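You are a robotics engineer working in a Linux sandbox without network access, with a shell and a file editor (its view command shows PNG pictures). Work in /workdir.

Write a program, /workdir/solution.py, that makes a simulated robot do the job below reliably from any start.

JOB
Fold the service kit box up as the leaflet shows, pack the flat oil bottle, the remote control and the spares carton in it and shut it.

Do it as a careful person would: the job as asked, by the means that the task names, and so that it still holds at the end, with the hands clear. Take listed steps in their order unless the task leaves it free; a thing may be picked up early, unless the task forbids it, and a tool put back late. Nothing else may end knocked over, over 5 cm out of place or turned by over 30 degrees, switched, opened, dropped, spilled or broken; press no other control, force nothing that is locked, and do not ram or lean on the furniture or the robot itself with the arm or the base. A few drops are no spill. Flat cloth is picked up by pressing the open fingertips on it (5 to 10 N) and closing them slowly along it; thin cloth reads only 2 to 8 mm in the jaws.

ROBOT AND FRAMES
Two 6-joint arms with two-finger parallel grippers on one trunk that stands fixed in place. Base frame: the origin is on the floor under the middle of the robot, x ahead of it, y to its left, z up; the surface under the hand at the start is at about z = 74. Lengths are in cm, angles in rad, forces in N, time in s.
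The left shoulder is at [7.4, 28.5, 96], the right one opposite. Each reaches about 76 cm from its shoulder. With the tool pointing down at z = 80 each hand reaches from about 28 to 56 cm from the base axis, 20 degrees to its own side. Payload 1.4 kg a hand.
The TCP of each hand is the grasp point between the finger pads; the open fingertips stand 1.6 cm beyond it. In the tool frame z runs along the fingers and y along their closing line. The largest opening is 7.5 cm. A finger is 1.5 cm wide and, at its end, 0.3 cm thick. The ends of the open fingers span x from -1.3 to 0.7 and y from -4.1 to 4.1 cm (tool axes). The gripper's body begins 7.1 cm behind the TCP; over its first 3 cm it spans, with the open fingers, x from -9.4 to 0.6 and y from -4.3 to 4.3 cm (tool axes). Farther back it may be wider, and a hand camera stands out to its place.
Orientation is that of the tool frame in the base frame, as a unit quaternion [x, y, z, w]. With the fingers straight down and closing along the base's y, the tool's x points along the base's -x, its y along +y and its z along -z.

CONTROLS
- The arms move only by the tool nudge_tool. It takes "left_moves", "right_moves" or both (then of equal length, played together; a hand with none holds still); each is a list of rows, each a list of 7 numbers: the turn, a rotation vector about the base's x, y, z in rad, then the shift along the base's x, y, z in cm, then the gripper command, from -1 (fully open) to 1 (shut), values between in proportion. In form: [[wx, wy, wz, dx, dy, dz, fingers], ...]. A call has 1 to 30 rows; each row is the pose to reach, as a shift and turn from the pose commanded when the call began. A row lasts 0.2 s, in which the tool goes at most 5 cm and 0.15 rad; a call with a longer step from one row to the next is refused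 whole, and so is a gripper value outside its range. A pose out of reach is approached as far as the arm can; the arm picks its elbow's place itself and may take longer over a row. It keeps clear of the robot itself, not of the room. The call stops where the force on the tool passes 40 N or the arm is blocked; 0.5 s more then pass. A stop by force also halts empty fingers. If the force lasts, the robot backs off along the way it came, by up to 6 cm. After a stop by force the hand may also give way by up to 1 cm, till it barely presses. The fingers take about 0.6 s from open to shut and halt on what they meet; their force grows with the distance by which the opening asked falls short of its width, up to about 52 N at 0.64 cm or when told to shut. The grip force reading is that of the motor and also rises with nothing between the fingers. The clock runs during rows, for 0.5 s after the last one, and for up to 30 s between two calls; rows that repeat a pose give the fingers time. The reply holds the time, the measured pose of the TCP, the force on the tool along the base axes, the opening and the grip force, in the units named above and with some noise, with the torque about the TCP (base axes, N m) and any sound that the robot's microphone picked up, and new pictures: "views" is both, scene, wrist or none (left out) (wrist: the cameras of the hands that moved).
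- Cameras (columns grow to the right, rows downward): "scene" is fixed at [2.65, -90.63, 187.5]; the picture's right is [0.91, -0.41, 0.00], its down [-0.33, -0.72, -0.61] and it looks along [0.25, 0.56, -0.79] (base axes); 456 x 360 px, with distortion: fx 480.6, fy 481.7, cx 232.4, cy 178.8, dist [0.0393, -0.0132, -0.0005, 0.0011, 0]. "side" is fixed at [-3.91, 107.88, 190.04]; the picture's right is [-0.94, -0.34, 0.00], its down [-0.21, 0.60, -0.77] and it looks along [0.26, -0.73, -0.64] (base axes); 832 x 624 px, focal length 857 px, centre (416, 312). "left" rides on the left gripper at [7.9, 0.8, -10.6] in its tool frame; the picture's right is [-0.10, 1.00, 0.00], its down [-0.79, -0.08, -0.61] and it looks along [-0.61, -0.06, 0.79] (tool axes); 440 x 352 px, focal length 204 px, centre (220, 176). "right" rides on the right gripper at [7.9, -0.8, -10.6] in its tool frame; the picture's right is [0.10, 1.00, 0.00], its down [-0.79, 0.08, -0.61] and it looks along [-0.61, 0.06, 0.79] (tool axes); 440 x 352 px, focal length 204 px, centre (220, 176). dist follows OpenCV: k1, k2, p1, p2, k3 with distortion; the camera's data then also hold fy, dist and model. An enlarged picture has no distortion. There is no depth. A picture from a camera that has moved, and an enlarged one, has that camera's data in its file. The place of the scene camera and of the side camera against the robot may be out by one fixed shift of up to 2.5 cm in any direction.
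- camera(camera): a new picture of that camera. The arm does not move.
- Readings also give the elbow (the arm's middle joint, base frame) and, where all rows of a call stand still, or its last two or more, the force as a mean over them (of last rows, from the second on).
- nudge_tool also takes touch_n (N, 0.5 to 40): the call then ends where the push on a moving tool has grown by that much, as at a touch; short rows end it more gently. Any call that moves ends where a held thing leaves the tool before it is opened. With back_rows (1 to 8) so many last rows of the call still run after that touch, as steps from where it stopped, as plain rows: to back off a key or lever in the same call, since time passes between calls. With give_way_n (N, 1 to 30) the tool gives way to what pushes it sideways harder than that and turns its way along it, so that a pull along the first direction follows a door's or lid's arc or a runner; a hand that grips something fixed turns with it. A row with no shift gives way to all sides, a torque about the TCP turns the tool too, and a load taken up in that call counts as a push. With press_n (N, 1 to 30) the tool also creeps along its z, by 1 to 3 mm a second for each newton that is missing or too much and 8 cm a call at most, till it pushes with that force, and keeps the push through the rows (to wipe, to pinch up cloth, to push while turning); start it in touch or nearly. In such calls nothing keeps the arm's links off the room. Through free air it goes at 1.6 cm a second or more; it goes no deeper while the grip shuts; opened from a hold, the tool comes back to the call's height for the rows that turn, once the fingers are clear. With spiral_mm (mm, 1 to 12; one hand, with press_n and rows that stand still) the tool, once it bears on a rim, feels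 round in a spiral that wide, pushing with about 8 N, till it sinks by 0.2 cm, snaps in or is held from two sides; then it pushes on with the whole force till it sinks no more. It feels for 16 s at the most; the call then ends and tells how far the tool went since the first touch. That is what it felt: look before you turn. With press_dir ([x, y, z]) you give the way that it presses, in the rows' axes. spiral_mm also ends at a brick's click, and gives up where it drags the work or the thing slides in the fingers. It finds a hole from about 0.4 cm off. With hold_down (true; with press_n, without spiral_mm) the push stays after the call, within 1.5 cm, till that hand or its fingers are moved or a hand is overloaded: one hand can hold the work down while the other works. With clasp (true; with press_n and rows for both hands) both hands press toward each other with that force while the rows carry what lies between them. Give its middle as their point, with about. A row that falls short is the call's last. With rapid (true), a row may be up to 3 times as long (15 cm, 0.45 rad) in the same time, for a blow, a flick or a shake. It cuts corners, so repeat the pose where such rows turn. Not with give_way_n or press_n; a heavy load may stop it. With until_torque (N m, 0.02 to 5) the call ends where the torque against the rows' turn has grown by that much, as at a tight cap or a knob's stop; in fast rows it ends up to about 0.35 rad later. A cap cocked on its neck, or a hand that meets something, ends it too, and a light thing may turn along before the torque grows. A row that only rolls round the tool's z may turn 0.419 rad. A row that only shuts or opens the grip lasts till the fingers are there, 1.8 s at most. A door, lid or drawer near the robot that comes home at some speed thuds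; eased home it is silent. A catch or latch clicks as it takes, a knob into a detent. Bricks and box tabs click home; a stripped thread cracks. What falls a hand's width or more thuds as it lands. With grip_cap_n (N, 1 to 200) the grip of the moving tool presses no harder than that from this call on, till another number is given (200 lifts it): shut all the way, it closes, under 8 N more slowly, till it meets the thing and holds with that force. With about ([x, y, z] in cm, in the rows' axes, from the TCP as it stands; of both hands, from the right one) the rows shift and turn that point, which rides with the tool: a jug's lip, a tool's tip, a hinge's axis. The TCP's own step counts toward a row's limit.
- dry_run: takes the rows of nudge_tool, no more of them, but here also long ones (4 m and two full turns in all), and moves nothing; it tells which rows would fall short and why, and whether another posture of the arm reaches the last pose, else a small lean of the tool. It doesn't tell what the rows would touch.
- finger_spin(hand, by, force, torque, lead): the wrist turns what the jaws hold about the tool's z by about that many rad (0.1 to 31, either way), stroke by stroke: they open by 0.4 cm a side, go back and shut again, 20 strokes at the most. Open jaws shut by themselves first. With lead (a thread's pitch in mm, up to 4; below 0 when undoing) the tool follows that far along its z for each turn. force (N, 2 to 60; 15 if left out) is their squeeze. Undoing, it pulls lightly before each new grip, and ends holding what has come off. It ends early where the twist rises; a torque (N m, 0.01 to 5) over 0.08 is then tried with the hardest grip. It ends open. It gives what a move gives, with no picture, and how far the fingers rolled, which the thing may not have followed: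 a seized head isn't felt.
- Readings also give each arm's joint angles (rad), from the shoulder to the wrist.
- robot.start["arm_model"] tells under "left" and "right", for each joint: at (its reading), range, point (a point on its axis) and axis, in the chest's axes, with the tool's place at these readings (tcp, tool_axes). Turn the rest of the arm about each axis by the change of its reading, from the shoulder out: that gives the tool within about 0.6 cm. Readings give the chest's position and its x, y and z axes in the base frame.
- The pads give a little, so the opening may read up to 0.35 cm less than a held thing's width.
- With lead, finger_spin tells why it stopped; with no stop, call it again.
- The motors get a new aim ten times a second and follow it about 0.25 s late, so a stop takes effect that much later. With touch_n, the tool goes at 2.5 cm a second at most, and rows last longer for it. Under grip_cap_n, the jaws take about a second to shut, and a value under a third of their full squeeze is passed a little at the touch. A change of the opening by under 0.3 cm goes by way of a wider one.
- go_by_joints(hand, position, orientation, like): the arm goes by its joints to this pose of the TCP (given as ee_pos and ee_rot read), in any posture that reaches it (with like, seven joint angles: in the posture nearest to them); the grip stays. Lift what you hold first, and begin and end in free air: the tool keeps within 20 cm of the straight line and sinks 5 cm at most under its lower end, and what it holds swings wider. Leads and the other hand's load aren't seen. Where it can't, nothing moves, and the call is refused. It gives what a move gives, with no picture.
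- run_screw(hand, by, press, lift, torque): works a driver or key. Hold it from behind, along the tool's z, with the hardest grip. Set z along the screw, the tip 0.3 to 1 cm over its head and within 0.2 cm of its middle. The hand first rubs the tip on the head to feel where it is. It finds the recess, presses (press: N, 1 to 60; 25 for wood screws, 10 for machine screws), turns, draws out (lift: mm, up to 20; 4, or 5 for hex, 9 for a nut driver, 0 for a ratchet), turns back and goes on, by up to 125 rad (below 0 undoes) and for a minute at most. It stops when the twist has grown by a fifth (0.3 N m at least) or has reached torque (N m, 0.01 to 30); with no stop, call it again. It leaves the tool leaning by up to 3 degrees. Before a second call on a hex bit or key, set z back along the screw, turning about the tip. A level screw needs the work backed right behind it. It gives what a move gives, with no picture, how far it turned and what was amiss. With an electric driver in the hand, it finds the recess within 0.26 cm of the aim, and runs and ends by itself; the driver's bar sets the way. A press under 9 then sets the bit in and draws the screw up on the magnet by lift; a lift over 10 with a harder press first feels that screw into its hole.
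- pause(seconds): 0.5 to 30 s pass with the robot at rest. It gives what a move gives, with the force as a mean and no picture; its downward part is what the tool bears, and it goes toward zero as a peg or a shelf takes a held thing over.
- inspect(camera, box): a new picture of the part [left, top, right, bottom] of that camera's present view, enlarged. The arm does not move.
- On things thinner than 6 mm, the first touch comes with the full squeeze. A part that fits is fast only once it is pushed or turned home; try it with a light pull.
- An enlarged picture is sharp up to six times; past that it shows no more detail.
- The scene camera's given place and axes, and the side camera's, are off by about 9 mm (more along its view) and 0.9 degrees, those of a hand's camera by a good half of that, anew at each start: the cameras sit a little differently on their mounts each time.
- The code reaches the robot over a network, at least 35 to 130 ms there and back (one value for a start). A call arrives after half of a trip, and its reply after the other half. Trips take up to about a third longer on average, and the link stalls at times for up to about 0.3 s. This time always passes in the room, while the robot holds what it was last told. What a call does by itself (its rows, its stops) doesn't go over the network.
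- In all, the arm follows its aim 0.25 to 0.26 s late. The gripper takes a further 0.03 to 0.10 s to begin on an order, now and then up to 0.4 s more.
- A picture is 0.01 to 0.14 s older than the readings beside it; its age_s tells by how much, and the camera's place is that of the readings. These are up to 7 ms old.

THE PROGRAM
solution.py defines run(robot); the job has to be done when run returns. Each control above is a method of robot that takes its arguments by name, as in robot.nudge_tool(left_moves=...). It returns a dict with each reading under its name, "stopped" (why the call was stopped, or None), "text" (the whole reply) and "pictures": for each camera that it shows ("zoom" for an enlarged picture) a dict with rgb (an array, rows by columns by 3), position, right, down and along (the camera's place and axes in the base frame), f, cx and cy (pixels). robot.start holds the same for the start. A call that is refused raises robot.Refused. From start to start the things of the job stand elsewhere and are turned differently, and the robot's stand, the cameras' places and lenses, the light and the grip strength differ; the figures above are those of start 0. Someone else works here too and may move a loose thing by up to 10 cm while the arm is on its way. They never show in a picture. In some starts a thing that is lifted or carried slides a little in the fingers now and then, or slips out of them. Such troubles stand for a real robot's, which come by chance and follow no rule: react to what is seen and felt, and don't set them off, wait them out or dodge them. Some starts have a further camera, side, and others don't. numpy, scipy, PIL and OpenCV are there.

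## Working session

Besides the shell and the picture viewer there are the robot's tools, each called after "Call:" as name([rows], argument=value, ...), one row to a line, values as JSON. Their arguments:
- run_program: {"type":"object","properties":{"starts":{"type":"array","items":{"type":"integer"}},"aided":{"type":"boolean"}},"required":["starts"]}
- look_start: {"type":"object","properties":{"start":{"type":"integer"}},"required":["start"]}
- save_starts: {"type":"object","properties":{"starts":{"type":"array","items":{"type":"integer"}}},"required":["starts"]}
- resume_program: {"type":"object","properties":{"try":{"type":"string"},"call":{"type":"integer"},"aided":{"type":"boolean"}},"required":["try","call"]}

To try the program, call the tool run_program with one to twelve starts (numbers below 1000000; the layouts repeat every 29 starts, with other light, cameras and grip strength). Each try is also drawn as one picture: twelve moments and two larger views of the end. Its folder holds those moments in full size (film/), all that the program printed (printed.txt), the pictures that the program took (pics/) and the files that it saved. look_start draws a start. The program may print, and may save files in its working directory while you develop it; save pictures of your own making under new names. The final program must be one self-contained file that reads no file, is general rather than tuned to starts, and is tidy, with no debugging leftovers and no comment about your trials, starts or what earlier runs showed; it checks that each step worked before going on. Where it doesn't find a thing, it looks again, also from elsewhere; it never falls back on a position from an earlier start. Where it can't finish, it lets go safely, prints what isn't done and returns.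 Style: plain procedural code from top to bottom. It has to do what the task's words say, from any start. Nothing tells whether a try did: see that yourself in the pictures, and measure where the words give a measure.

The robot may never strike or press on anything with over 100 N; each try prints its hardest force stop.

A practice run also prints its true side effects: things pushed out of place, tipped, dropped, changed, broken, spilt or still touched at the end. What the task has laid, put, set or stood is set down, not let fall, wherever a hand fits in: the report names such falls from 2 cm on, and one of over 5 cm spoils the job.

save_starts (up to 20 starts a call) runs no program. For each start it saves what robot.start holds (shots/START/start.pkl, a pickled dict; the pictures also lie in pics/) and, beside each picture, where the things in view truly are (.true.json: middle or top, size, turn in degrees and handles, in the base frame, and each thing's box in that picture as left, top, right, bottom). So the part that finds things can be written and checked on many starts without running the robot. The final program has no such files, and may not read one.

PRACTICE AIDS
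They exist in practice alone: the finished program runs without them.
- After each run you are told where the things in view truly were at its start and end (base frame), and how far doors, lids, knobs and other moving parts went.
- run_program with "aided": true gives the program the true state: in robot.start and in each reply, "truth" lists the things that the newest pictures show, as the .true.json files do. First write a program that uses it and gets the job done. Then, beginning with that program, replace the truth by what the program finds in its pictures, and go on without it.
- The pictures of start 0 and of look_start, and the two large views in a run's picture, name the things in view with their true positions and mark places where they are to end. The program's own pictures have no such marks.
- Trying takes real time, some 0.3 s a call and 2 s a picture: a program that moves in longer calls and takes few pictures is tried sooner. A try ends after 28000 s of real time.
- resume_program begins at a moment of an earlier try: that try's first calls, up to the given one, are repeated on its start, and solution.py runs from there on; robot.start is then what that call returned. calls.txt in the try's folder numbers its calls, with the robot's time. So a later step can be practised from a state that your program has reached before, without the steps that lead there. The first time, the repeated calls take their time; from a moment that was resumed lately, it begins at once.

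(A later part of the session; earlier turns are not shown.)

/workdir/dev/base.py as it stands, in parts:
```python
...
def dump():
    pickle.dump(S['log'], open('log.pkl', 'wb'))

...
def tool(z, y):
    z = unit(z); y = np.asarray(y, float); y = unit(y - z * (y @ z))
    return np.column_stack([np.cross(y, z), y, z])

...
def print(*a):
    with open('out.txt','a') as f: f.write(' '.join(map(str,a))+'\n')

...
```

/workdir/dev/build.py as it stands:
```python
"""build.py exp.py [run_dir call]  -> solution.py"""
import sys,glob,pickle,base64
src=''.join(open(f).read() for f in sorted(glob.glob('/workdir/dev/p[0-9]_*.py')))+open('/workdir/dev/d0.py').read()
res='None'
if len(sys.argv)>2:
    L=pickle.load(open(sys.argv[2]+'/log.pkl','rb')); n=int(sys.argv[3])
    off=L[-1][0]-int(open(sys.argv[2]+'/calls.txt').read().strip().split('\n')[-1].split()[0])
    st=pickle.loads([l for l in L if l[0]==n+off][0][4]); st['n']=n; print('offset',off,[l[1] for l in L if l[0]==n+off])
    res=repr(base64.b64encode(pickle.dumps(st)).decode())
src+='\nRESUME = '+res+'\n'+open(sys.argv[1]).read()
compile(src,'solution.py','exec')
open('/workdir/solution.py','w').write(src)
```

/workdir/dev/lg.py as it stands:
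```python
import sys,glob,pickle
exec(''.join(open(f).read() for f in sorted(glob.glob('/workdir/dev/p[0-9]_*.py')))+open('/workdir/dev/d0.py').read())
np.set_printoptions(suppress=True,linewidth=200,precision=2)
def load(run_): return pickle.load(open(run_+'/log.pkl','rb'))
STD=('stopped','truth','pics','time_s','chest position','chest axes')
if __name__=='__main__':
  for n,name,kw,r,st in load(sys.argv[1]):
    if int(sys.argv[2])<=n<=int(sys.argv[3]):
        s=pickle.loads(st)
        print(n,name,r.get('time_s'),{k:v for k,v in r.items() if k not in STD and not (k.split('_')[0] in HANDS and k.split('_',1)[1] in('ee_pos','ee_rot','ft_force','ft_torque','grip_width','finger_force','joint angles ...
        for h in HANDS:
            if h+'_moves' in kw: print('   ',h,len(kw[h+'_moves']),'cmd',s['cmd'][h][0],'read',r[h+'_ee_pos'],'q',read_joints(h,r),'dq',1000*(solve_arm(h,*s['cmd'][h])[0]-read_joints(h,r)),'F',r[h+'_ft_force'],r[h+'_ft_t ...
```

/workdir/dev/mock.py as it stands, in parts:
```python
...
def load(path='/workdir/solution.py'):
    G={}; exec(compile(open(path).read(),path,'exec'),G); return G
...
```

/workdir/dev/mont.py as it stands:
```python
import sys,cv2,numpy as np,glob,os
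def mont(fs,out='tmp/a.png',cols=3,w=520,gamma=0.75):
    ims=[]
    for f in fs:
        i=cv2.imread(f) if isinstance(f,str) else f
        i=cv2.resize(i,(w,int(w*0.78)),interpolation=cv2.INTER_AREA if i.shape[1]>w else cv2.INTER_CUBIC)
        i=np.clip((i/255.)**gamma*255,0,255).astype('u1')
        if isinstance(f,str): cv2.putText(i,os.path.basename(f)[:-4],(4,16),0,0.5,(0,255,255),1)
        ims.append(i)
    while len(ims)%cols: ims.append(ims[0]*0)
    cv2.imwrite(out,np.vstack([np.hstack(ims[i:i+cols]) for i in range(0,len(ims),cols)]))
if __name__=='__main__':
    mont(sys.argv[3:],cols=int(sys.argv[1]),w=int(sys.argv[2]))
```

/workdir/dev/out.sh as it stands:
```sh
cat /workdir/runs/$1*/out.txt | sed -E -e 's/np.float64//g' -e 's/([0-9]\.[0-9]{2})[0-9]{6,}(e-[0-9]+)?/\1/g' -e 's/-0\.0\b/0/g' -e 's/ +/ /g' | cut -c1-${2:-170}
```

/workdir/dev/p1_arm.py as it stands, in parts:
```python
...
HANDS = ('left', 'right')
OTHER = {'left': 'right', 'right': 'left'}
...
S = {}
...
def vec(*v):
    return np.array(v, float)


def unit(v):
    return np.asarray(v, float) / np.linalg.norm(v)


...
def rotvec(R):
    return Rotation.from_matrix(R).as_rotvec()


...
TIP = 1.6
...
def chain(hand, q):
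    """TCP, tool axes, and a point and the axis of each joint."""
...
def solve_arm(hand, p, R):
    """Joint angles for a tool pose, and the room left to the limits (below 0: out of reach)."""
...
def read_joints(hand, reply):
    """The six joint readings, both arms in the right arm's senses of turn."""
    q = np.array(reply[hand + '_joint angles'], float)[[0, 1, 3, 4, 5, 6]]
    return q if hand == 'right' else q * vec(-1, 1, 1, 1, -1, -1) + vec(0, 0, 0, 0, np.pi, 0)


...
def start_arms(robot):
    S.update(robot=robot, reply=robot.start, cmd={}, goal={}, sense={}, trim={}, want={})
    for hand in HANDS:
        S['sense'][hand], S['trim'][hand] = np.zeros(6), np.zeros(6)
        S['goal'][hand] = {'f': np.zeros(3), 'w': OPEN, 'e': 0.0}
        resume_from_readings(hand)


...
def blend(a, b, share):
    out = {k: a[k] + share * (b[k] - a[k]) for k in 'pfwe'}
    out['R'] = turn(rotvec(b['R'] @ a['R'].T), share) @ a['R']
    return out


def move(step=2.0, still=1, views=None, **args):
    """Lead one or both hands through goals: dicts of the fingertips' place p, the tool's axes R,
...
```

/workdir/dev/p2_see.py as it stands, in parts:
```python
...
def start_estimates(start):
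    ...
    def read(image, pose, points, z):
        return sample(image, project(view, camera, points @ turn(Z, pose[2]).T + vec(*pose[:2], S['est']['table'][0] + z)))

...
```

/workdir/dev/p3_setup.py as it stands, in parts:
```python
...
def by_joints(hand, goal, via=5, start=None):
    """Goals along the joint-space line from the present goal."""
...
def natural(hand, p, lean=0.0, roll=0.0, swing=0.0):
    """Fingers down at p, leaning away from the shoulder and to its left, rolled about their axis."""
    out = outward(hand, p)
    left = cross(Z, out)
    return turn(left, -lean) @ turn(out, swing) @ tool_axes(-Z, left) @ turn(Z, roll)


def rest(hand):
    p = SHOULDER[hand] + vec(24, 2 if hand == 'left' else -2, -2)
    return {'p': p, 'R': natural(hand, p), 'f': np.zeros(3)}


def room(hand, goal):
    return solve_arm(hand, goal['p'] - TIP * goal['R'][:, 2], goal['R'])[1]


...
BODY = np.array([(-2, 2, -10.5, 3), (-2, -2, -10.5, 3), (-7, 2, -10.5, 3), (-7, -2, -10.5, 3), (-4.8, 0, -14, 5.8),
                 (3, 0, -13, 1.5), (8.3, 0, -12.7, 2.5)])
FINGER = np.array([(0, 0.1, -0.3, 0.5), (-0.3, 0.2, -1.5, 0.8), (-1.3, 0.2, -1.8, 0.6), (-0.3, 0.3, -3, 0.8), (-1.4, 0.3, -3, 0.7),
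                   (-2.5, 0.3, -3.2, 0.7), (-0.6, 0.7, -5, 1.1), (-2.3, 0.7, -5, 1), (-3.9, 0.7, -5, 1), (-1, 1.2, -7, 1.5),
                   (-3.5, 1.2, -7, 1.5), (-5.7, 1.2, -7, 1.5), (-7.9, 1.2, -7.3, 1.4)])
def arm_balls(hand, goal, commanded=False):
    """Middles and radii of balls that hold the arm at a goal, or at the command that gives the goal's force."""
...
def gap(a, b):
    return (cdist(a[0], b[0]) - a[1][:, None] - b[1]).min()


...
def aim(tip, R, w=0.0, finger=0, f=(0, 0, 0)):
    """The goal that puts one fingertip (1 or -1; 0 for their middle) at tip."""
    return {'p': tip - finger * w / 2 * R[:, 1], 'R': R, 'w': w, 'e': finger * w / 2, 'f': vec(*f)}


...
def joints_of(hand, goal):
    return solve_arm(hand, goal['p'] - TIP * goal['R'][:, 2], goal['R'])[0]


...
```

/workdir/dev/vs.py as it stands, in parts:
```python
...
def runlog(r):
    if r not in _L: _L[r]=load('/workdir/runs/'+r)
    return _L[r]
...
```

```bash
cd /workdir; cat > dev/ev_arms.py <<'E'
exec(open('/workdir/dev/vs.py').read())
import re
def balls_q(hand,q,w):
    p,R,at,_=chain(hand,q); arm=[at[4]]+[at[3]+s*(at[2]-at[3]) for s in(0,.25,.5,.75,1)]
    finger=FINGER+vec(0,w/2,0,0); tool=np.vstack([BODY,finger,finger*vec(1,-1,1,1)])
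    return np.vstack([p+(tool[:,:3]+TIP*Z)@R.T,arm]),np.r_[tool[:,3],6.8,[6]*5]
nm=['b%d'%i for i in range(7)]+['f']*26+['w5','w4','a1','a2','a3','el']
def g(a,b):
    d=cdist(a[0],b[0])-a[1][:,None]-b[1]; i,j=np.unravel_index(d.argmin(),d.shape); return '%5.1f %s-%s'%(d.min(),nm[i],nm[j]),d.min()
rows=[]
for r in sorted(glob.glob('/workdir/runs/%s_start*'%sys.argv[1])):
    r=os.path.basename(r); txt=open('/workdir/runs/%s/out.txt'%r).read()
    ev={int(m.group(1)):m.group(2) for m in re.finditer(r'\[(\d+)\] NOTE.*?(\w+) hand out of reach.*would meet',txt)}
    for l in runlog(r):
        if l[1]!='nudge_tool': continue
        s=pickle.loads(l[4]); rep=l[3]
        A={h:balls_q(h,read_joints(h,rep),rep[h+'_grip_width']) for h in HANDS}; C={h:balls_q(h,solve_arm(h,*s['cmd'][h])[0],rep[h+'_grip_width']) for h in HANDS}
        gs=[g(A['left'],A['right']),g(C['left'],A['right']),g(A['left'],C['right']),g(C['left'],C['right'])]
        if l[0] in ev or min(x[1] for x in gs)<2.5: rows.append((r[4:],l[0],ev.get(l[0],'-'),[x[0] for x in gs],gs,[h for h in HANDS if h+'_moves' in l[2]]))
for x in rows:
    if x[2]!='-' and not (x[0]=='start21' and x[1]>75): print(*x[:4])
print()
ok=[x for x in rows if x[2]=='-']
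for k in range(4):
    for x in sorted(ok,key=lambda x:x[4][k][1])[:40:8]: print(k,*x[:4],x[5])
E
python3 dev/ev_arms.py 063; grep -h NOTE runs/063_start*/out.txt | sed -E 's/^\[[0-9]+\] //; s/[0-9.]+//g' | cut -c1-150 | sort | uniq -c | sort -rn | head -12
```

```text
start11 70 left ['  9.9 f-b6', ' 10.5 f-b6', '  9.0 w5-el', ' 10.6 w5-a3']
start11 71 left ['  9.9 f-b6', ' 11.4 f-b6', '  9.1 w5-el', ' 11.3 f-b6']
start11 74 left [' 10.4 f-b6', ' 12.8 f-b6', '  9.7 w5-a3', ' 11.9 f-b6']
start11 79 left ['  5.0 w5-a3', '  6.7 w5-a3', '  3.9 f-a3', '  5.8 w5-a3']
start11 83 left ['  4.4 b4-a3', '  5.1 w5-a3', '  4.4 w5-a3', '  5.0 w5-a3']
start13 55 left ['  5.2 w5-a3', '  3.7 w5-a3', '  3.9 w5-a3', '  2.4 w5-a3']
start13 56 left ['  5.2 w5-a3', '  2.1 f-b6', '  3.9 w5-a3', '  1.5 f-b6']
start13 57 left ['  5.2 w5-a3', '  0.9 f-b6', '  3.7 w5-a3', '  0.4 f-b6']
start13 58 left ['  5.0 w5-a3', ' -0.3 f-b6', '  3.6 w5-a3', ' -0.5 f-b6']
start21 69 left ['  5.9 w5-a3', '  4.3 w5-a3', '  4.4 f-a2', '  3.4 b2-a3']
start21 70 left ['  5.8 w5-a3', '  4.8 w5-a3', '  4.4 f-a2', '  4.0 b4-a3']
start24 67 left ['  5.8 w5-a3', '  5.5 b2-a3', '  4.0 f-a2', '  3.4 f-a3']
start5 74 left ['  5.0 f-b6', '  2.3 f-b6', '  3.5 w5-a3', '  1.1 f-b6']
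start5 75 left ['  5.0 f-b6', '  0.8 f-b6', '  3.5 w5-a3', ' -0.4 f-b6']
start5 84 left ['  4.8 w5-a3', '  3.2 w5-a3', '  4.0 w5-a3', '  2.4 b2-a3']
start7 81 left ['  5.1 f-b6', '  3.3 f-b6', '  4.6 w5-a3', '  3.2 f-a2']

0 start11 574 - [' -0.2 f-f', ' -0.0 f-f', ' -0.3 f-f', ' -0.5 f-f'] ['right']
0 start11 573 - ['  2.6 f-f', '  2.1 b1-f', '  2.3 f-f', '  1.8 b1-f'] ['right']
0 start4 75 - ['  3.2 f-b0', '  0.9 f-b0', '  3.0 f-w5', '  1.0 f-w5'] ['left']
0 start4 74 - ['  3.4 f-b0', '  1.3 f-b0', '  3.1 f-w5', '  1.3 f-w5'] ['left']
0 start4 73 - ['  3.6 f-b0', '  2.0 f-b0', '  3.3 f-w5', '  2.0 f-w5'] ['left']
1 start13 60 - ['  4.5 f-b6', ' -2.0 f-b6', '  2.8 f-b6', '  0.2 f-a1'] ['left']
1 start5 81 - ['  3.4 f-b6', '  0.4 f-b1', '  1.4 f-b6', ' -2.7 f-b6'] ['left']
1 start4 74 - ['  3.4 f-b0', '  1.3 f-b0', '  3.1 f-w5', '  1.3 f-w5'] ['left']
1 start13 61 - ['  4.9 f-b6', '  1.8 f-b6', '  3.2 f-b6', ' -1.3 f-b6'] ['left']
1 start19 105 - ['  3.3 b6-b4', '  2.3 b6-f', '  0.6 b6-b4', ' -1.5 b6-f'] ['right']
2 start4 128 - ['  3.1 b2-f', '  5.9 w4-b6', ' -0.4 b4-b6', '  0.7 w5-b6'] ['right']
2 start19 104 - ['  3.3 b6-f', '  2.4 b6-f', '  0.8 b6-b4', ' -1.1 b6-f'] ['right']
2 start5 81 - ['  3.4 f-b6', '  0.4 f-b1', '  1.4 f-b6', ' -2.7 f-b6'] ['left']
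2 start19 584 - ['  1.4 f-f', '  1.2 f-f', '  1.7 f-b0', '  1.6 f-b0'] ['left']
2 start0 87 - ['  4.7 b6-f', '  3.6 b6-f', '  1.9 b6-f', '  0.6 b6-f'] ['right']
3 start5 81 - ['  3.4 f-b6', '  0.4 f-b1', '  1.4 f-b6', ' -2.7 f-b6'] ['left']
3 start5 78 - ['  3.3 f-b6', ' -1.1 f-b6', '  1.4 f-b6', ' -1.3 f-b6'] ['left']
3 start13 59 - ['  5.0 w5-a3', ' -1.2 f-b6', '  3.5 w5-a3', ' -0.3 f-b6'] ['left']
3 start0 87 - ['  4.7 b6-f', '  3.6 b6-f', '  1.9 b6-f', '  0.6 b6-f'] ['right']
3 start22 575 - ['  0.8 f-f', '  0.4 f-f', '  1.4 f-b0', '  1.1 f-f'] ['left']
     25 NOTE ('left hand out of reach, approached as far as the arm can: row  (row : the arm would meet the other arm; short by  cm and  rad)',)
      8 NOTE ('heard: click, click',)
      3 NOTE ("left hand out of reach, approached as far as the arm can: row  (row : the arm would meet the robot's body; short by  cm and  rad)",)
      1 NOTE ('heard: thud, thud',)
```

```bash
cd /workdir; cat > tmp/x.py <<'E'
exec(open('/workdir/dev/vs.py').read())
for r,n in (('063_start11',70),('063_start11',79),('063_start13',55),('063_start21',69),('063_start7',81)):
    l=[l for l in runlog(r) if l[0]==n and l[1]=='nudge_tool'][0]; s=pickle.loads(l[4])
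    for h in HANDS:
        p,R,at,_=chain(h,read_joints(h,l[3])); print(r,n,h,'tcp',p,'el',at[2],l[3][h+'_elbow'],'w4',at[3],'w5',at[4],'x',R[:,0],'z',R[:,2],'cmd',s['cmd'][h][0])
E
python3 tmp/x.py;  sh dev/out.sh 063_start11 200 | awk -F'[][]' '($2>=58 && $2<=84)'
```

```text
063_start11 70 left tcp [22.65 -5.31 80.46] el [ 12.07  17.04 119.36] [12.09, 17.0, 119.38] w4 [ 20.72  -1.46 104.56] w5 [21.77 -3.68 97.58] x [ 0.07  0.94 -0.35] z [ 0.03 -0.35 -0.94] cmd [22.54 -4.83 76.17]
063_start11 70 right tcp [ 41.05 -14.22  75.85] el [ 29.51 -22.   109.25] [29.51, -22.0, 109.31] w4 [ 50.91 -14.72  98.08] w5 [ 49.47 -15.21  90.83] x [-0.88 -0.45  0.17] z [-0.27  0.18 -0.95] cmd [ 41.9  -15.37  68.65]
063_start11 79 left tcp [27.66 -6.72 87.3 ] el [ 13.05  18.12 119.61] [13.11, 18.1, 119.61] w4 [ 25.2   -2.34 111.27] w5 [ 26.53  -4.58 104.34] x [ 0.08  0.92 -0.37] z [ 0.05 -0.38 -0.93] cmd [27.77 -5.58 82.58]
063_start11 79 right tcp [ 41.08 -14.17  75.9 ] el [ 29.51 -22.   109.25] [29.5, -21.99, 109.19] w4 [ 50.94 -14.71  98.12] w5 [ 49.5  -15.2   90.88] x [-0.88 -0.45  0.17] z [-0.27  0.18 -0.95] cmd [ 41.9  -15.37  68.65]
063_start13 55 left tcp [33.12 -8.49 79.61] el [ 16.18  13.38 115.78] [16.19, 13.4, 115.8] w4 [ 27.59  -5.23 103.16] w5 [29.06 -7.63 96.31] x [ 0.06  0.95 -0.3 ] z [ 0.23 -0.31 -0.92] cmd [36.31 -9.09 80.75]
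063_start13 55 right tcp [ 46.69 -11.    75.59] el [ 31.13 -23.18 106.9 ] [31.11, -23.21, 106.9] w4 [ 53.82 -17.02  97.76] w5 [ 52.4  -17.41  90.51] x [-0.38  0.89  0.23] z [-0.24  0.15 -0.96] cmd [ 45.05 -14.2   67.43]
063_start21 69 left tcp [34.53 -3.47 84.1 ] el [ 16.07  16.89 118.04] [16.1, 16.9, 118.01] w4 [ 30.18  -1.49 108.08] w5 [ 31.62  -3.37 101.07] x [-0.03  0.96 -0.27] z [ 0.18 -0.26 -0.95] cmd [33.04 -6.62 82.97]
063_start21 69 right tcp [ 50.36 -13.24  75.29] el [ 31.4  -22.59 105.93] [31.4, -22.6, 106.0] w4 [ 54.7  -15.79  99.09] w5 [ 55.   -15.7   91.69] x [-0.93 -0.35 -0.06] z [-0.03  0.24 -0.97] cmd [ 47.22 -15.5   67.46]
063_start7 81 left tcp [31.26 -4.53 80.11] el [ 15.97  15.82 117.49] [15.9, 15.8, 117.5] w4 [ 28.33  -1.76 104.28] w5 [29.6  -3.57 97.22] x [ 0.1   0.95 -0.3 ] z [ 0.07 -0.31 -0.95] cmd [34.94 -5.88 80.73]
063_start7 81 right tcp [ 43.45 -13.39  76.01] el [ 30.89 -21.39 106.23] [30.91, -21.42, 106.18] w4 [ 53.48 -13.58  98.17] w5 [ 51.98 -14.1   90.95] x [-0.9 -0.4  0.2] z [-0.27  0.15 -0.95] cmd [ 44.29 -14.31  68.07]
[58] R -9.1,0,0.3 miss 0,0.2,0.3 tilt 2,1 w 7.36 0N f 5,-0,-20 F 0,0,28 
[59] dip -3.3 R -9.0,0,0.3 miss -0.3,0.2,0.2 tilt 3,-0 w 6.04 12N f 5,-0,-20 F -4,-0,24 box [35.7, -10.8, 74.1] -5.0 t0
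[60] R -8.3,0,0.3 miss -0.4,0.1,0.1 tilt -30,-1 w 5.52 9N f 5,-0,-20 F -8,-0,21 side-=42
[63] R -8.3,0,7.3 miss -0.4,0.1,0.0 tilt -10,-0 w 7.52 0N f 0,0,0 F -1,0,-1 side-=18
[65] SEEN t=170 [0.95 0.94] [ 35.88 -10.07 -0.08] err [-0.2 0.16 -0. ] side-=18/17
[65] push side- left (5, -0.06, 0.3, -1) hold (5.5, -3.0, -0.24, 0.16)
[68] R 5.5,-3.0,0.3 miss 0,0.5,0.4 tilt -14,8 w 0.0 41N f 0,0,-22 F -1,-1,26 
[70] NOTE ("left hand out of reach, approached as far as the arm can: row 2 (row 2: the arm would meet the robot's body; short by 0.4 cm and 0.0 rad)",)
[71] NOTE ("left hand out of reach, approached as far as the arm can: row 1 (row 1: the arm would meet the robot's body; short by 1.9 cm and 0.017 rad)",)
[74] NOTE ("left hand out of reach, approached as far as the arm can: row 3 (row 3: the arm would meet the robot's body; short by 0.7 cm and 0.017 rad)",)
[74] L -15.8,5.0,0.0 miss -0.5,0.8,3.4 tilt 3,-16 w 6.48 0N f 0,0,-3 F -0,-0,0 
[75] L -14.8,5.0,0.8 miss 3.1,-0.6,4.4 tilt 10,-19 w 6.48 0N f 5,-0,0 F -0,1,-0 
[76] L -12.9,5.0,2.6 miss 5.2,-1.5,4.6 tilt 14,-20 w 6.48 0N f 8,-0,-0 F 0,-0,-2 
[77] L -12.2,5.0,3.2 miss 4.5,-1.2,4.4 tilt 13,-20 w 6.48 0N f 7,0,-1 F -1,1,-1 
[78] TROUBLE the left hand lost its touch
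[79] NOTE ('left hand out of reach, approached as far as the arm can: row 4 (row 4: the arm would meet the other arm; short by 0.3 cm and 0.0 rad)',)
[83] NOTE ('left hand out of reach, approached as far as the arm can: row 2 (row 2: the arm would meet the other arm; short by 1.7 cm and 0.0 rad)',)
```

```bash
cd /workdir; ls runs/028*; head -c 1500 runs/028*/out.txt; head -c 1200 runs/028*/printed.txt; grep -l dry_run dev/old/* dev/*.py | head; 
```

```text
calls.txt
dry.pkl
film
film.png
log.pkl
out.txt
pics
printed.txt
solution.py
start.pkl
[35] right hand would fall short: row 24, 25, 26 (row 24: the arm would meet the other arm; short by 0.4 cm and 0.0 rad; no clear posture reaches the last pose from here; it does with the tool turned by [0.244, -0.052, 0.052] rad about the base axes)
[35] right hand would fall short: row 12, 13, 14, 15, 16, 17, 18, 19, 20, 21, 22, 23, 24, 25, 26 (row 12: the arm would meet the other arm; short by 0.8 cm and 0.0 rad; no clear posture reaches the last pose from here)
[35] right hand would fall short: row 19, 20, 21, 22, 23, 24, 25, 26 (row 19: the arm would meet the other arm; short by 1.1 cm and 0.0 rad; no clear posture reaches the last pose from here; it does with the tool turned by [0.314, 0.401, 0.087] rad about the base axes)
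[35] right hand would fall short: row 12, 13, 14, 15, 16, 17, 18, 19, 20, 21, 22, 23, 24, 25, 26 (row 12: the arm would meet the other arm; short by 0.7 cm and 0.0 rad; no clear posture reaches the last pose from here)
[35] right hand would fall short: row 14, 15, 16, 17, 18, 19, 20, 21, 22, 23, 24, 25 (row 14: the arm would meet the other arm; short by 0.6 cm and 0.0 rad; no clear posture reaches the last pose from here)
[35] right hand would fall short: row 17, 18, 19, 20, 21, 22, 23, 24, 25, 26 (row 17: the arm would meet the other arm; short by 0.5 cm and 0.0 rad; no clear posture reaches the last pose from here; it does with the tool turned by [0.419, -0.297, -0.087] rad about the base axes)
dev/old/e1.py
dev/old/e19.py
```

```bash
cd /workdir; cat dev/old/e19.py; python3 -c "
import pickle,numpy as np
d=pickle.load(open('runs/028_start7/dry.pkl' if __import__('os').path.exists('runs/028_start7/dry.pkl') else __import__('glob').glob('runs/028*/dry.pkl')[0],'rb')); print(len(d), type(d[0]), [type(x) for x in d[0]])"; cut -c1-60 runs/028*/out.txt | wc -l
```

```text
def main(robot):
    start_estimates(robot.start); start_arms(robot)
    move(step=4.5, left=by_joints('left', rest('left')), right=by_joints('right', rest('right')))
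    rng = np.random.default_rng(0); out = []
    for k in range(12):
        while True:
            c = vec(rng.uniform(32, 44), rng.uniform(-8, 8), 80)
            H = aim(c, natural('left', c, rng.uniform(-.1, .4), rng.uniform(-1.7, 1.7), rng.uniform(-.3, .3)), 0 if k % 2 else 7.5)
            if room('left', H) > .05: break
        move(step=4.5, left=by_joints('left', H)); settle('left'); n = 0
        while n < 16:
            a = rng.uniform(-1.9, 1.9); d = vec(np.sin(a), -np.cos(a), 0); h = 'right'
            R = natural(h, c, rng.uniform(-.2, .4), rng.uniform(-1.7, 1.7), rng.uniform(-.3, .3)); z = rng.uniform(-4, 8) * Z
            G = [aim(c + z + d * k, R, 7.5) for k in np.linspace(26, 1, 26)]
            G = [g for g in G if room(h, g) > .02 and margin(h, g) > -.05]
            gaps = [gap(arm_balls('left', H), arm_balls(h, g)) for g in G]
            if not G or gaps[0] < 4 or min(gaps) > -2: continue
            rows = {h + '_moves': [[*rotvec(g['R'] @ S['cmd'][h][1].T).tolist(), *(g['p'] - TIP * g['R'][:, 2] - S['cmd'][h][0]).tolist(), -1] for g in G]}
            try: t = robot.dry_run(**rows)['text']
            except robot.Refused as e: t = 'REFUSED ' + str(e)
            out.append((H, G, t)); n += 1
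    pickle.dump(out, open('dry.pkl', 'wb'))
    for H, G, t in out[:6]: say(t)
192 <class 'tuple'> [<class 'dict'>, <class 'list'>, <class 'str'>]
6
```

```bash
cd /workdir; cat > dev/e3.py <<'E'
def main(robot):
    start_estimates(robot.start); start_arms(robot)
    move(step=4.5, left=by_joints('left', rest('left')), right=by_joints('right', rest('right')))
    rng = np.random.default_rng(1); out = []
    def ask(h, G):
        rows = {h + '_moves': [[*rotvec(g['R'] @ S['cmd'][h][1].T).tolist(), *(g['p'] - TIP * g['R'][:, 2] - S['cmd'][h][0]).tolist(), -1] for g in G]}
        try: return robot.dry_run(**rows)['text']
        except robot.Refused as e: return 'REFUSED ' + str(e)
    for h, sg in (('left', 1), ('right', -1)):
        o = OTHER[h]; n = 0
        move(step=4.5, **{o: by_joints(o, rest(o))}); move(step=4.5, **{h: by_joints(h, rest(h))})
        while n < 30:
            c = vec(30, sg * rng.uniform(-12, 20), rng.uniform(74.5, 84))
            R = natural(h, c - 8 * X, rng.uniform(-.3, .4), rng.uniform(-1.9, 1.9), rng.uniform(-.4, .4))
            G = [aim(c - k * X, R, 7.5) for k in np.linspace(0, 20, 27)]
            G = [g for g in G if room(h, g) > .02]
            if len(G) < 15: continue
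            out.append(('body', h, read_joints(o, S['reply']), G, ask(h, G))); n += 1
        for k in range(7):
            while True:
                c = vec(rng.uniform(38, 52), sg * rng.uniform(-16, 6), 79)
                H = aim(c, natural(o, c, rng.uniform(-.15, .4), rng.uniform(-1.7, 1.7), rng.uniform(-.5, .5)), 0)
                if room(o, H) > .05: break
            move(step=4.5, **{o: by_joints(o, H)}); n = 0
            while n < 14:
                e = vec(rng.uniform(23, 38), c[1] - sg * 12, rng.uniform(75, 88)); d = unit(vec(rng.uniform(-.2, .2), sg, 0))
                R = natural(h, e + 14 * d, rng.uniform(-.2, .4), rng.uniform(-1.9, 1.9), rng.uniform(-.4, .4))
                G = [aim(e + d * k, R, 7.5) for k in np.linspace(29, 0, 30)]
                G = [g for g in G if room(h, g) > .02]
                gaps = [gap(arm_balls(o, H), arm_balls(h, g)) for g in G]
                if not G or gaps[0] < 9 or min(gaps) > 3: continue
                out.append(('arm', h, read_joints(o, S['reply']), G, ask(h, G))); n += 1
    pickle.dump(out, open('dry.pkl', 'wb'))
E
python3 dev/build.py dev/e3.py
```

```text
(no output)
```

Call:
run_program(starts=[9], aided=true)

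```text
start 9: the program ran to its end; ended at 413 s after 275 calls; force stops 0; side effects: none; picture: runs/064_start9/film.png
truly, at the start (base frame, cm): service kit box middle [41.1, -7.5, 74.1], turned -7.0 degrees; flat oil bottle middle [39.0, -33.7, 75.0], turned -113.0 degrees; service kit box inside top [41.1, -7.4, 74.3], turned -7.0 degrees; remote control middle [55.6, -32.0, 74.8], turned 30.0 degrees; spares carton middle [44.3, 31.9, 75.0], turned 162.0 degrees; service kit box left back ear middle [29.8, 4.4, 74.1], turned to 0.0 degrees (shut 90.0, open 0.0); service kit box inner wall middle [39.2, -23.4, 74.1], turned to -0.0 degrees (shut 90.0, open 0.0); service kit box wall top middle [39.5, -20.7, 74.1], turned to -0.0 degrees (shut 90.0, open 0.0); service kit box left side middle [28.6, -6.1, 74.1], turned to 0.0 degrees (shut 90.0, open 0.0); service kit box front wall middle [39.8, -18.0, 74.1], turned to -0.0 degrees (shut 90.0, open 0.0); service kit box left lid wing middle [32.0, 14.6, 74.1], turned to 0.0 degrees (shut 90.0, open 0.0); service kit box left front ear middle [27.4, -16.8, 74.1], turned to -0.0 degrees (shut 90.0, open 0.0); service kit box back wall middle [42.3, 3.0, 74.1], turned to -0.0 degrees (shut 90.0, open 0.0); service kit box right front ear middle [52.3, -19.6, 74.1], turned to -0.0 degrees (shut 90.0, open 0.0); service kit box lid middle [43.4, 13.0, 74.1], turned to 0.0 degrees (shut 90.0, open 0.0); service kit box right side middle [53.5, -9.0, 74.1], turned to 0.0 degrees (shut 90.0, open 0.0)
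truly, at the end (base frame, cm): service kit box middle [41.1, -7.5, 74.1], turned -7.0 degrees; flat oil bottle middle [39.0, -33.7, 75.0], turned -113.0 degrees; service kit box inside top [41.1, -7.4, 74.3], turned -7.0 degrees; remote control middle [55.6, -32.0, 74.8], turned 30.0 degrees; spares carton middle [44.3, 31.9, 75.0], turned 162.0 degrees; service kit box right side middle [53.5, -9.0, 74.1], turned to 0.0 degrees (shut 90.0, open 0.0); service kit box back wall middle [42.3, 3.0, 74.1], turned to -0.0 degrees (shut 90.0, open 0.0); service kit box right back ear middle [54.7, 1.5, 74.1], turned to 0.0 degrees (shut 90.0, open 0.0); service kit box front wall middle [39.8, -18.0, 74.1], turned to -0.0 degrees (shut 90.0, open 0.0); service kit box right front ear middle [52.3, -19.6, 74.1], turned to -0.0 degrees (shut 90.0, open 0.0); service kit box wall top middle [39.5, -20.7, 74.1], turned to -0.0 degrees (shut 90.0, open 0.0); service kit box left side middle [28.6, -6.1, 74.1], turned to 0.0 degrees (shut 90.0, open 0.0); service kit box lid middle [43.4, 13.0, 74.1], turned to 0.0 degrees (shut 90.0, open 0.0); service kit box inner wall middle [39.2, -23.4, 74.1], turned to -0.0 degrees (shut 90.0, open 0.0); service kit box left back ear middle [29.8, 4.4, 74.1], turned to 0.0 degrees (shut 90.0, open 0.0); service kit box right lid wing middle [54.9, 12.0, 74.1], turned to 0.0 degrees (shut 90.0, open 0.0)
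truly, parts that move: service kit box left back ear turns from 90 (shut) to 0 (open) degrees: 0 at the start, 0 to 0 on the way, 0 at the end; service kit box inner wall turns from 90 (shut) to 0 (open) degrees: -0 at the start, -0 to -0 on the way, -0 at the end; service kit box wall top turns from 90 (shut) to 0 (open) degrees: -0 at the start, -0 to -0 on the way, -0 at the end; service kit box left side turns from 90 (shut) to 0 (open) degrees: 0 at the start, 0 to 0 on the way, 0 at the end; service kit box front wall turns from 90 (shut) to 0 (open) degrees: -0 at the start, -0 to -0 on the way, -0 at the end; service kit box left lid wing turns from 90 (shut) to 0 (open) degrees: 0 at the start, 0 to 0 on the way, 0 at the end; service kit box left front ear turns from 90 (shut) to 0 (open) degrees: -0 at the start, -0 to -0 on the way, -0 at the end; service kit box back wall turns from 90 (shut) to 0 (open) degrees: -0 at the start, -0 to -0 on the way, -0 at the end
```

```bash
cd /workdir; cat > dev/fit_arm.py <<'E'
exec(open('/workdir/dev/vs.py').read())
import re
D=pickle.load(open('/workdir/runs/064_start9/dry.pkl','rb'))
D+=[('arm','right',joints_of('left',H),G,t) for H,G,t in pickle.load(open(glob.glob('/workdir/runs/028*/dry.pkl')[0],'rb'))]
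ARM=[];BOD=[]
for kind,h,qo,G,t in D:
    m=re.search(r'\(row (\d+): the arm would meet (the other arm|the robot.s body); short by ([\d.]+) cm',t)
    if not m:
        if 'fall short' not in t and 'REFUSED' not in t: (ARM if kind=='arm' else BOD).append((h,qo,joints_of(h,G[-1]),1))
        continue
    k=int(m.group(1))-1; s=float(m.group(3))
    if k==0: continue
    step=np.linalg.norm(G[k]['p']-G[k-1]['p']); g=blend(G[k],G[k-1],min(s/step,1))
    (ARM if 'other' in m.group(2) else BOD).append((h,qo,joints_of(h,g),0))
nm=['b%d'%i for i in range(7)]+['f']*26+['w5','w4','a1','a2','a3','el']
def balls_q(hand,q,w=7.5):
    p,R,at,_=chain(hand,q); arm=[at[4]]+[at[3]+s*(at[2]-at[3]) for s in(0,.25,.5,.75,1)]
    finger=FINGER+vec(0,w/2,0,0); tool=np.vstack([BODY,finger,finger*vec(1,-1,1,1)])
    return np.vstack([p+(tool[:,:3]+TIP*Z)@R.T,arm]),np.r_[tool[:,3],6.8,[6]*5]
if __name__=='__main__':
    from collections import defaultdict
    print(len(ARM),len(BOD)); by=defaultdict(list)
    for h,qo,q,free in ARM:
        a,b=balls_q(h,q),balls_q(OTHER[h],qo,0); d=cdist(a[0],b[0])-a[1][:,None]-b[1]; i,j=np.unravel_index(d.argmin(),d.shape)
        by[free,tuple(sorted((nm[i],nm[j])))].append(d.min())
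    for k,v in sorted(by.items()):
        if len(v)>1: print(k,len(v),np.percentile(v,[0,50,100]).round(1))
    for h,qo,q,free in BOD:
        p,R,at,ax=chain(h,q); a=balls_q(h,q); i=(a[0][:,0]-a[1]).argmin() if 0 else (a[0][:35,0]-a[1][:35]).argmin()
        print(h[0],free,'tip',(p+TIP*R[:,2]).round(1),'w5',at[4].round(1),'w4',at[3].round(1),'x',R[:,0].round(1),nm[i],(a[0][i]-a[1][i]*X).round(1))
E
python3 dev/fit_arm.py | cut -c1-150 | head -90
```

```text
268 69
(0, ('a1', 'w4')) 3 [-3.9 -3.   0. ]
(0, ('a2', 'w4')) 4 [-6.8 -1.8 -0.9]
(0, ('a2', 'w5')) 5 [-1.  -0.3  2.7]
(0, ('a3', 'w4')) 17 [-4.4 -2.   3.7]
(0, ('a3', 'w5')) 7 [-0.2  0.6  3.2]
(0, ('b0', 'b6')) 4 [-3.5 -2.7 -1.8]
(0, ('b1', 'b3')) 3 [-2.7 -2.4 -2.2]
(0, ('b1', 'b4')) 2 [-2.2 -0.8  0.6]
(0, ('b1', 'b6')) 2 [-4.1 -3.4 -2.8]
(0, ('b1', 'f')) 5 [-2.5 -1.1  0.2]
(0, ('b2', 'b3')) 2 [-3.1 -2.6 -2.1]
(0, ('b2', 'b4')) 2 [-1. -1. -1.]
(0, ('b2', 'b6')) 5 [-2.1 -1.9 -0.4]
(0, ('b2', 'f')) 8 [-2.7 -1.9  1.3]
(0, ('b3', 'f')) 6 [-3.7 -1.9  0.1]
(0, ('b3', 'w5')) 3 [0.8 1.2 2.3]
(0, ('b4', 'b6')) 25 [-6.6 -4.5  2.1]
(0, ('b4', 'f')) 12 [-2.8 -1.9  1.1]
(0, ('b4', 'w5')) 6 [0.9 1.2 2.5]
(0, ('b5', 'b6')) 2 [-1.3 -0.9 -0.6]
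(0, ('b5', 'f')) 4 [-1.6 -1.3  0.7]
(0, ('b6', 'b6')) 7 [-3.5 -2.8  0.1]
(0, ('b6', 'f')) 5 [-3.  -2.3 -1.6]
(0, ('b6', 'w5')) 19 [-5.2 -0.3  2.9]
(0, ('el', 'w4')) 13 [-1.7  1.5  4.7]
(0, ('el', 'w5')) 8 [2.8 3.3 3.9]
(0, ('f', 'f')) 3 [-1.8 -1.7 -0.2]
(0, ('f', 'w5')) 10 [-2.5 -0.4  3.6]
(0, ('w4', 'w5')) 5 [-0.   0.5  2.1]
(0, ('w5', 'w5')) 28 [-4.8 -0.   1.7]
(1, ('a1', 'a2')) 2 [-2.4 -2.3 -2.1]
(1, ('a2', 'w4')) 15 [-5.1 -1.6  2.2]
(1, ('a3', 'w4')) 11 [-4.  -1.4  1.4]
(1, ('b6', 'b6')) 4 [-2.1 -1.6  0.7]
(1, ('b6', 'w5')) 2 [-3.2 -2.7 -2.2]
l 0 tip [19.2  4.4 83.5] w5 [ 19.5   0.9 102. ] w4 [ 20.1  -0.3 109.2] x [ 0.9  0.4 -0.2] f [10.5  4.8 92.8]
l 0 tip [20.3  1.5 82.4] w5 [27.7  0.5 99.6] w4 [ 28.    0.1 106.9] x [-0.3  0.9 -0.1] f [16.5  0.5 84. ]
l 0 tip [22.3 12.1 79.6] w5 [23.7  8.9 98.1] w4 [ 24.    8.6 105.4] x [ 0.3  0.9 -0.1] f [14.8  6.9 88.3]
l 0 tip [16.9  2.5 75.8] w5 [24.4  4.3 92.9] w4 [ 24.5   4.1 100.3] x [-1.  -0.1  0.2] b6 [ 8.4  2.9 89.7]
l 0 tip [29.6 12.  77.2] w5 [20.6  6.3 92.6] w4 [ 20.7   6.1 100. ] x [0.8 0.4 0.4] w5 [13.8  6.3 92.6]
l 0 tip [20.6 11.2 79.6] w5 [20.6  7.  97.9] w4 [ 21.2   6.  105.2] x [-0.9 -0.3 -0.3] b6 [ 8.   4.4 88.7]
l 0 tip [27.5  4.5 75.6] w5 [22.7  1.8 93.5] w4 [ 22.2   2.6 100.9] x [0.5 0.9 0. ] w5 [15.9  1.8 93.5]
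l 0 tip [21.4 17.4 74.9] w5 [28.2 20.8 92. ] w4 [28.4 20.7 99.4] x [-0.9  0.5 -0. ] b6 [13.7 25.4 86.6]
l 0 tip [18.1  8.5 82.6] w5 [ 17.2   7.2 101.3] w4 [ 17.    7.6 108.7] x [-1.   0.  -0.3] b6 [ 4.1  7.7 92.4]
l 0 tip [21.5  4.3 79.4] w5 [19.5  6.8 97.8] w4 [ 18.7   8.2 105.1] x [-0.9 -0.4 -0.3] b6 [ 7.5  2.  88.9]
l 0 tip [20.7  9.9 82. ] w5 [ 24.1   6.4 100.1] w4 [ 24.9   5.4 107.4] x [ 0.4  0.9 -0.2] f [13.9  5.2 91.4]
l 0 tip [23.5 -9.4 82.6] w5 [ 17.9  -6.4 100.3] w4 [ 17.3  -4.3 107.4] x [ 0.9  0.5 -0.1] w5 [ 11.1  -6.4 100.3]
l 0 tip [27.7 -3.2 74.6] w5 [20.7 -7.1 91.5] w4 [20.3 -6.2 98.9] x [0.3 0.9 0.1] w5 [13.9 -7.1 91.5]
l 0 tip [29.6 -3.  76.5] w5 [20.  -7.1 92.1] w4 [19.7 -6.3 99.5] x [0.6 0.8 0.3] w5 [13.2 -7.1 92.1]
l 0 tip [23.  -7.2 79.1] w5 [22.3 -5.5 97.8] w4 [ 21.3  -3.3 104.8] x [-0.6  0.7 -0.3] b6 [12.9  2.1 88.4]
l 0 tip [29.8  9.1 76.8] w5 [27.6 10.5 95.4] w4 [ 26.1  11.8 102.5] x [-0.9 -0.2 -0.3] b6 [15.3  7.6 86. ]
l 0 tip [ 19.2 -10.   82.3] w5 [ 26.2 -14.9  99. ] w4 [ 26.8 -16.2 106.3] x [-0.7  0.6  0.2] b6 [13.2 -6.2 96.6]
l 0 tip [20.7 10.1 76.2] w5 [26.  15.6 93.3] w4 [ 26.5  15.3 100.7] x [-0.5 -0.8  0.2] b6 [15.8  4.6 90.1]
l 0 tip [26.7  1.5 75.5] w5 [26.1 -0.4 94.2] w4 [ 25.5   0.6 101.5] x [-0.8  0.6 -0.2] b6 [14.6  6.5 86.2]
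l 0 tip [25.2  8.9 78.6] w5 [19.1  6.1 96.1] w4 [ 18.2   7.8 103.3] x [-0.2  1.  -0.2] w4 [ 12.2   7.8 103.3]
l 0 tip [20.6 -1.1 79.7] w5 [21.  -2.7 98.4] w4 [ 21.5  -3.8 105.7] x [ 1.   0.2 -0.2] f [12.7  2.  89.1]
l 0 tip [27.4 -3.8 75.2] w5 [ 23.4 -10.6  92.2] w4 [ 23.8 -11.5  99.5] x [0.5 0.8 0.2] w5 [ 16.6 -10.6  92.2]
l 0 tip [24.3 -7.9 78.1] w5 [ 24.  -12.1  96.4] w4 [ 24.  -12.1 103.8] x [ 0.2  1.  -0. ] f [ 16.6 -14.4  85.7]
l 0 tip [19.2  6.8 82.5] w5 [ 21.6   8.4 101. ] w4 [ 20.7   9.6 108.3] x [-0.9  0.4 -0.2] b6 [ 8.2 12.8 93.6]
l 0 tip [17.5 -0.2 75.5] w5 [25.4 -2.5 92.4] w4 [26.1 -3.6 99.7] x [-0.9  0.2  0.2] b6 [ 9.8  0.9 89.7]
l 0 tip [29.2 -2.  80. ] w5 [20.2 -1.8 96.5] w4 [ 19.1   0.6 103.4] x [ 0.5  0.9 -0. ] w4 [ 13.1   0.6 103.4]
l 0 tip [24.2 12.3 80.2] w5 [20.1 12.5 98.5] w4 [ 18.5  14.5 105.4] x [ 0.   1.  -0.3] w4 [ 12.5  14.5 105.4]
l 0 tip [17.7 -9.5 79.1] w5 [ 23.  -11.2  97.1] w4 [ 23.4 -12.2 104.4] x [-1.  -0.2  0. ] b6 [  7.7 -13.1  91.9]
l 0 tip [21.5 13.1 77.3] w5 [24.9 16.2 95.5] w4 [ 23.8  17.  102.8] x [-0.6  0.8 -0.3] b6 [14.6 24.  87. ]
l 0 tip [27.9 -0.8 78.9] w5 [23.4 -5.1 96.7] w4 [ 23.6  -5.4 104.1] x [0.8 0.6 0.1] w5 [16.6 -5.1 96.7]
l 0 tip [ 24.5 -24.6  81.8] w5 [ 19.3 -20.3  99.3] w4 [ 18.7 -18.1 106.3] x [ 1.   0.3 -0. ] w5 [ 12.5 -20.3  99.3]
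l 0 tip [ 29.  -10.3  78.4] w5 [ 21.6 -10.8  95.6] w4 [ 21.   -9.1 102.8] x [0.7 0.7 0.1] w5 [ 14.8 -10.8  95.6]
l 0 tip [28.2  0.9 76.2] w5 [22.3 -3.1 93.6] w4 [ 22.5  -3.7 100.9] x [0.9 0.4 0.1] w5 [15.5 -3.1 93.6]
l 0 tip [29.1  2.9 79.7] w5 [21.4  6.7 96.4] w4 [ 19.8   9.1 103.2] x [0.9 0.5 0. ] w4 [ 13.8   9.1 103.2]
l 0 tip [27.6 -7.  76.8] w5 [23.8 -3.9 95. ] w4 [ 22.7  -1.8 102. ] x [ 0.7  0.7 -0.2] w4 [ 16.7  -1.8 102. ]
r 0 tip [16.9  0.1 82.4] w5 [26.6 -4.1 97.9] w4 [ 27.1  -3.5 105.3] x [-0.8  0.4  0.4] b6 [11.5  1.7 97.2]
r 0 tip [16.7  2.2 79.7] w5 [22.2  9.3 96.2] w4 [ 22.9  11.  103.4] x [-0.  -1.   0.2] f [12.5  2.9 82.3]
r 0 tip [ 19.2 -16.1  83. ] w5 [ 14.7 -12.  100.8] w4 [ 14.8 -11.8 108.2] x [ 0.8 -0.6  0.1] w5 [  7.9 -12.  100.8]
r 0 tip [ 20.  -10.5  77.6] w5 [ 20.8 -11.5  96.3] w4 [ 19.7 -12.9 103.5] x [-0.8 -0.6 -0.2] b6 [  9.3 -18.   87.9]
r 0 tip [16.9  7.  82.2] w5 [22.9  9.  99.8] w4 [ 23.2   9.6 107.2] x [-1.  -0.2  0.1] b6 [ 7.6  5.6 95.6]
r 0 tip [18.4 -5.  82.1] w5 [ 17.4  -2.8 100.7] w4 [ 17.2  -3.3 108.1] x [ 0.4 -0.9 -0.1] f [ 9.6 -0.6 90.2]
r 0 tip [ 17.7 -16.3  81.8] w5 [ 21.8 -14.5 100. ] w4 [ 23.3 -13.1 107.2] x [ 0.7 -0.6 -0.4] f [ 10.8 -16.1  92.3]
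r 0 tip [16.9 -3.7 82.7] w5 [ 22.3 -12.4  98.5] w4 [ 21.3 -13.5 105.7] x [-0.8  0.5  0.3] b6 [ 9.  -3.7 96.9]
r 0 tip [ 16.9 -13.7  83.1] w5 [ 16.7 -15.4 101.8] w4 [ 15.5 -17.  108.9] x [ 0.  -0.9 -0.3] w4 [  9.5 -17.  108.9]
r 0 tip [20.   9.4 81.2] w5 [13.9 11.7 98.8] w4 [ 13.6  10.4 106.1] x [ 0.2 -1.  -0.1] w5 [ 7.1 11.7 98.8]
r 0 tip [ 20.8 -17.7  77.2] w5 [ 23.9 -14.9  95.5] w4 [ 25.5 -13.5 102.6] x [ 0.7 -0.6 -0.3] f [ 13.3 -16.7  87.3]
r 0 tip [16.7  1.5 76.1] w5 [24.   2.4 93.3] w4 [ 24.5   3.3 100.7] x [-1.   0.1  0.2] b6 [ 8.   2.7 89.9]
r 0 tip [19.2  0.6 82.7] w5 [11.8  3.9 99.6] w4 [ 11.6   2.9 106.9] x [-0.2 -1.  -0.1] w5 [ 5.   3.9 99.6]
r 0 tip [ 16.9 -13.4  83.2] w5 [ 16.4 -16.4 101.8] w4 [ 14.9 -18.3 108.8] x [ 0.1 -0.9 -0.4] w4 [  8.9 -18.3 108.8]
r 0 tip [18.  -8.5 80.4] w5 [21.5 -1.7 97.5] w4 [ 22.1  -0.5 104.8] x [-0.6 -0.8  0.2] b6 [ 10.9 -12.5  94.2]
r 0 tip [ 16.6 -12.4  76.7] w5 [ 25.2 -18.4  92.3] w4 [ 25.7 -18.1  99.7] x [-0.9  0.3  0.3] b6 [  9.7 -13.5  91.2]
r 0 tip [17.7 -8.5 75.7] w5 [ 21.4 -14.9  92.9] w4 [ 20.1 -16.2 100.1] x [-1.   0.2  0. ] b6 [  6.6 -11.1  87.9]
r 0 tip [17.7 11.1 83.4] w5 [ 17.7   5.9 101.4] w4 [ 16.9   3.3 108.3] x [ 0.7 -0.6 -0.4] f [ 8.6  8.9 92.1]
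r 0 tip [15.9 -1.5 75.2] w5 [26.5 -0.7 90.7] w4 [27.2  0.4 98. ] x [-0.8 -0.5  0.3] b6 [11.4 -6.4 89.5]
```

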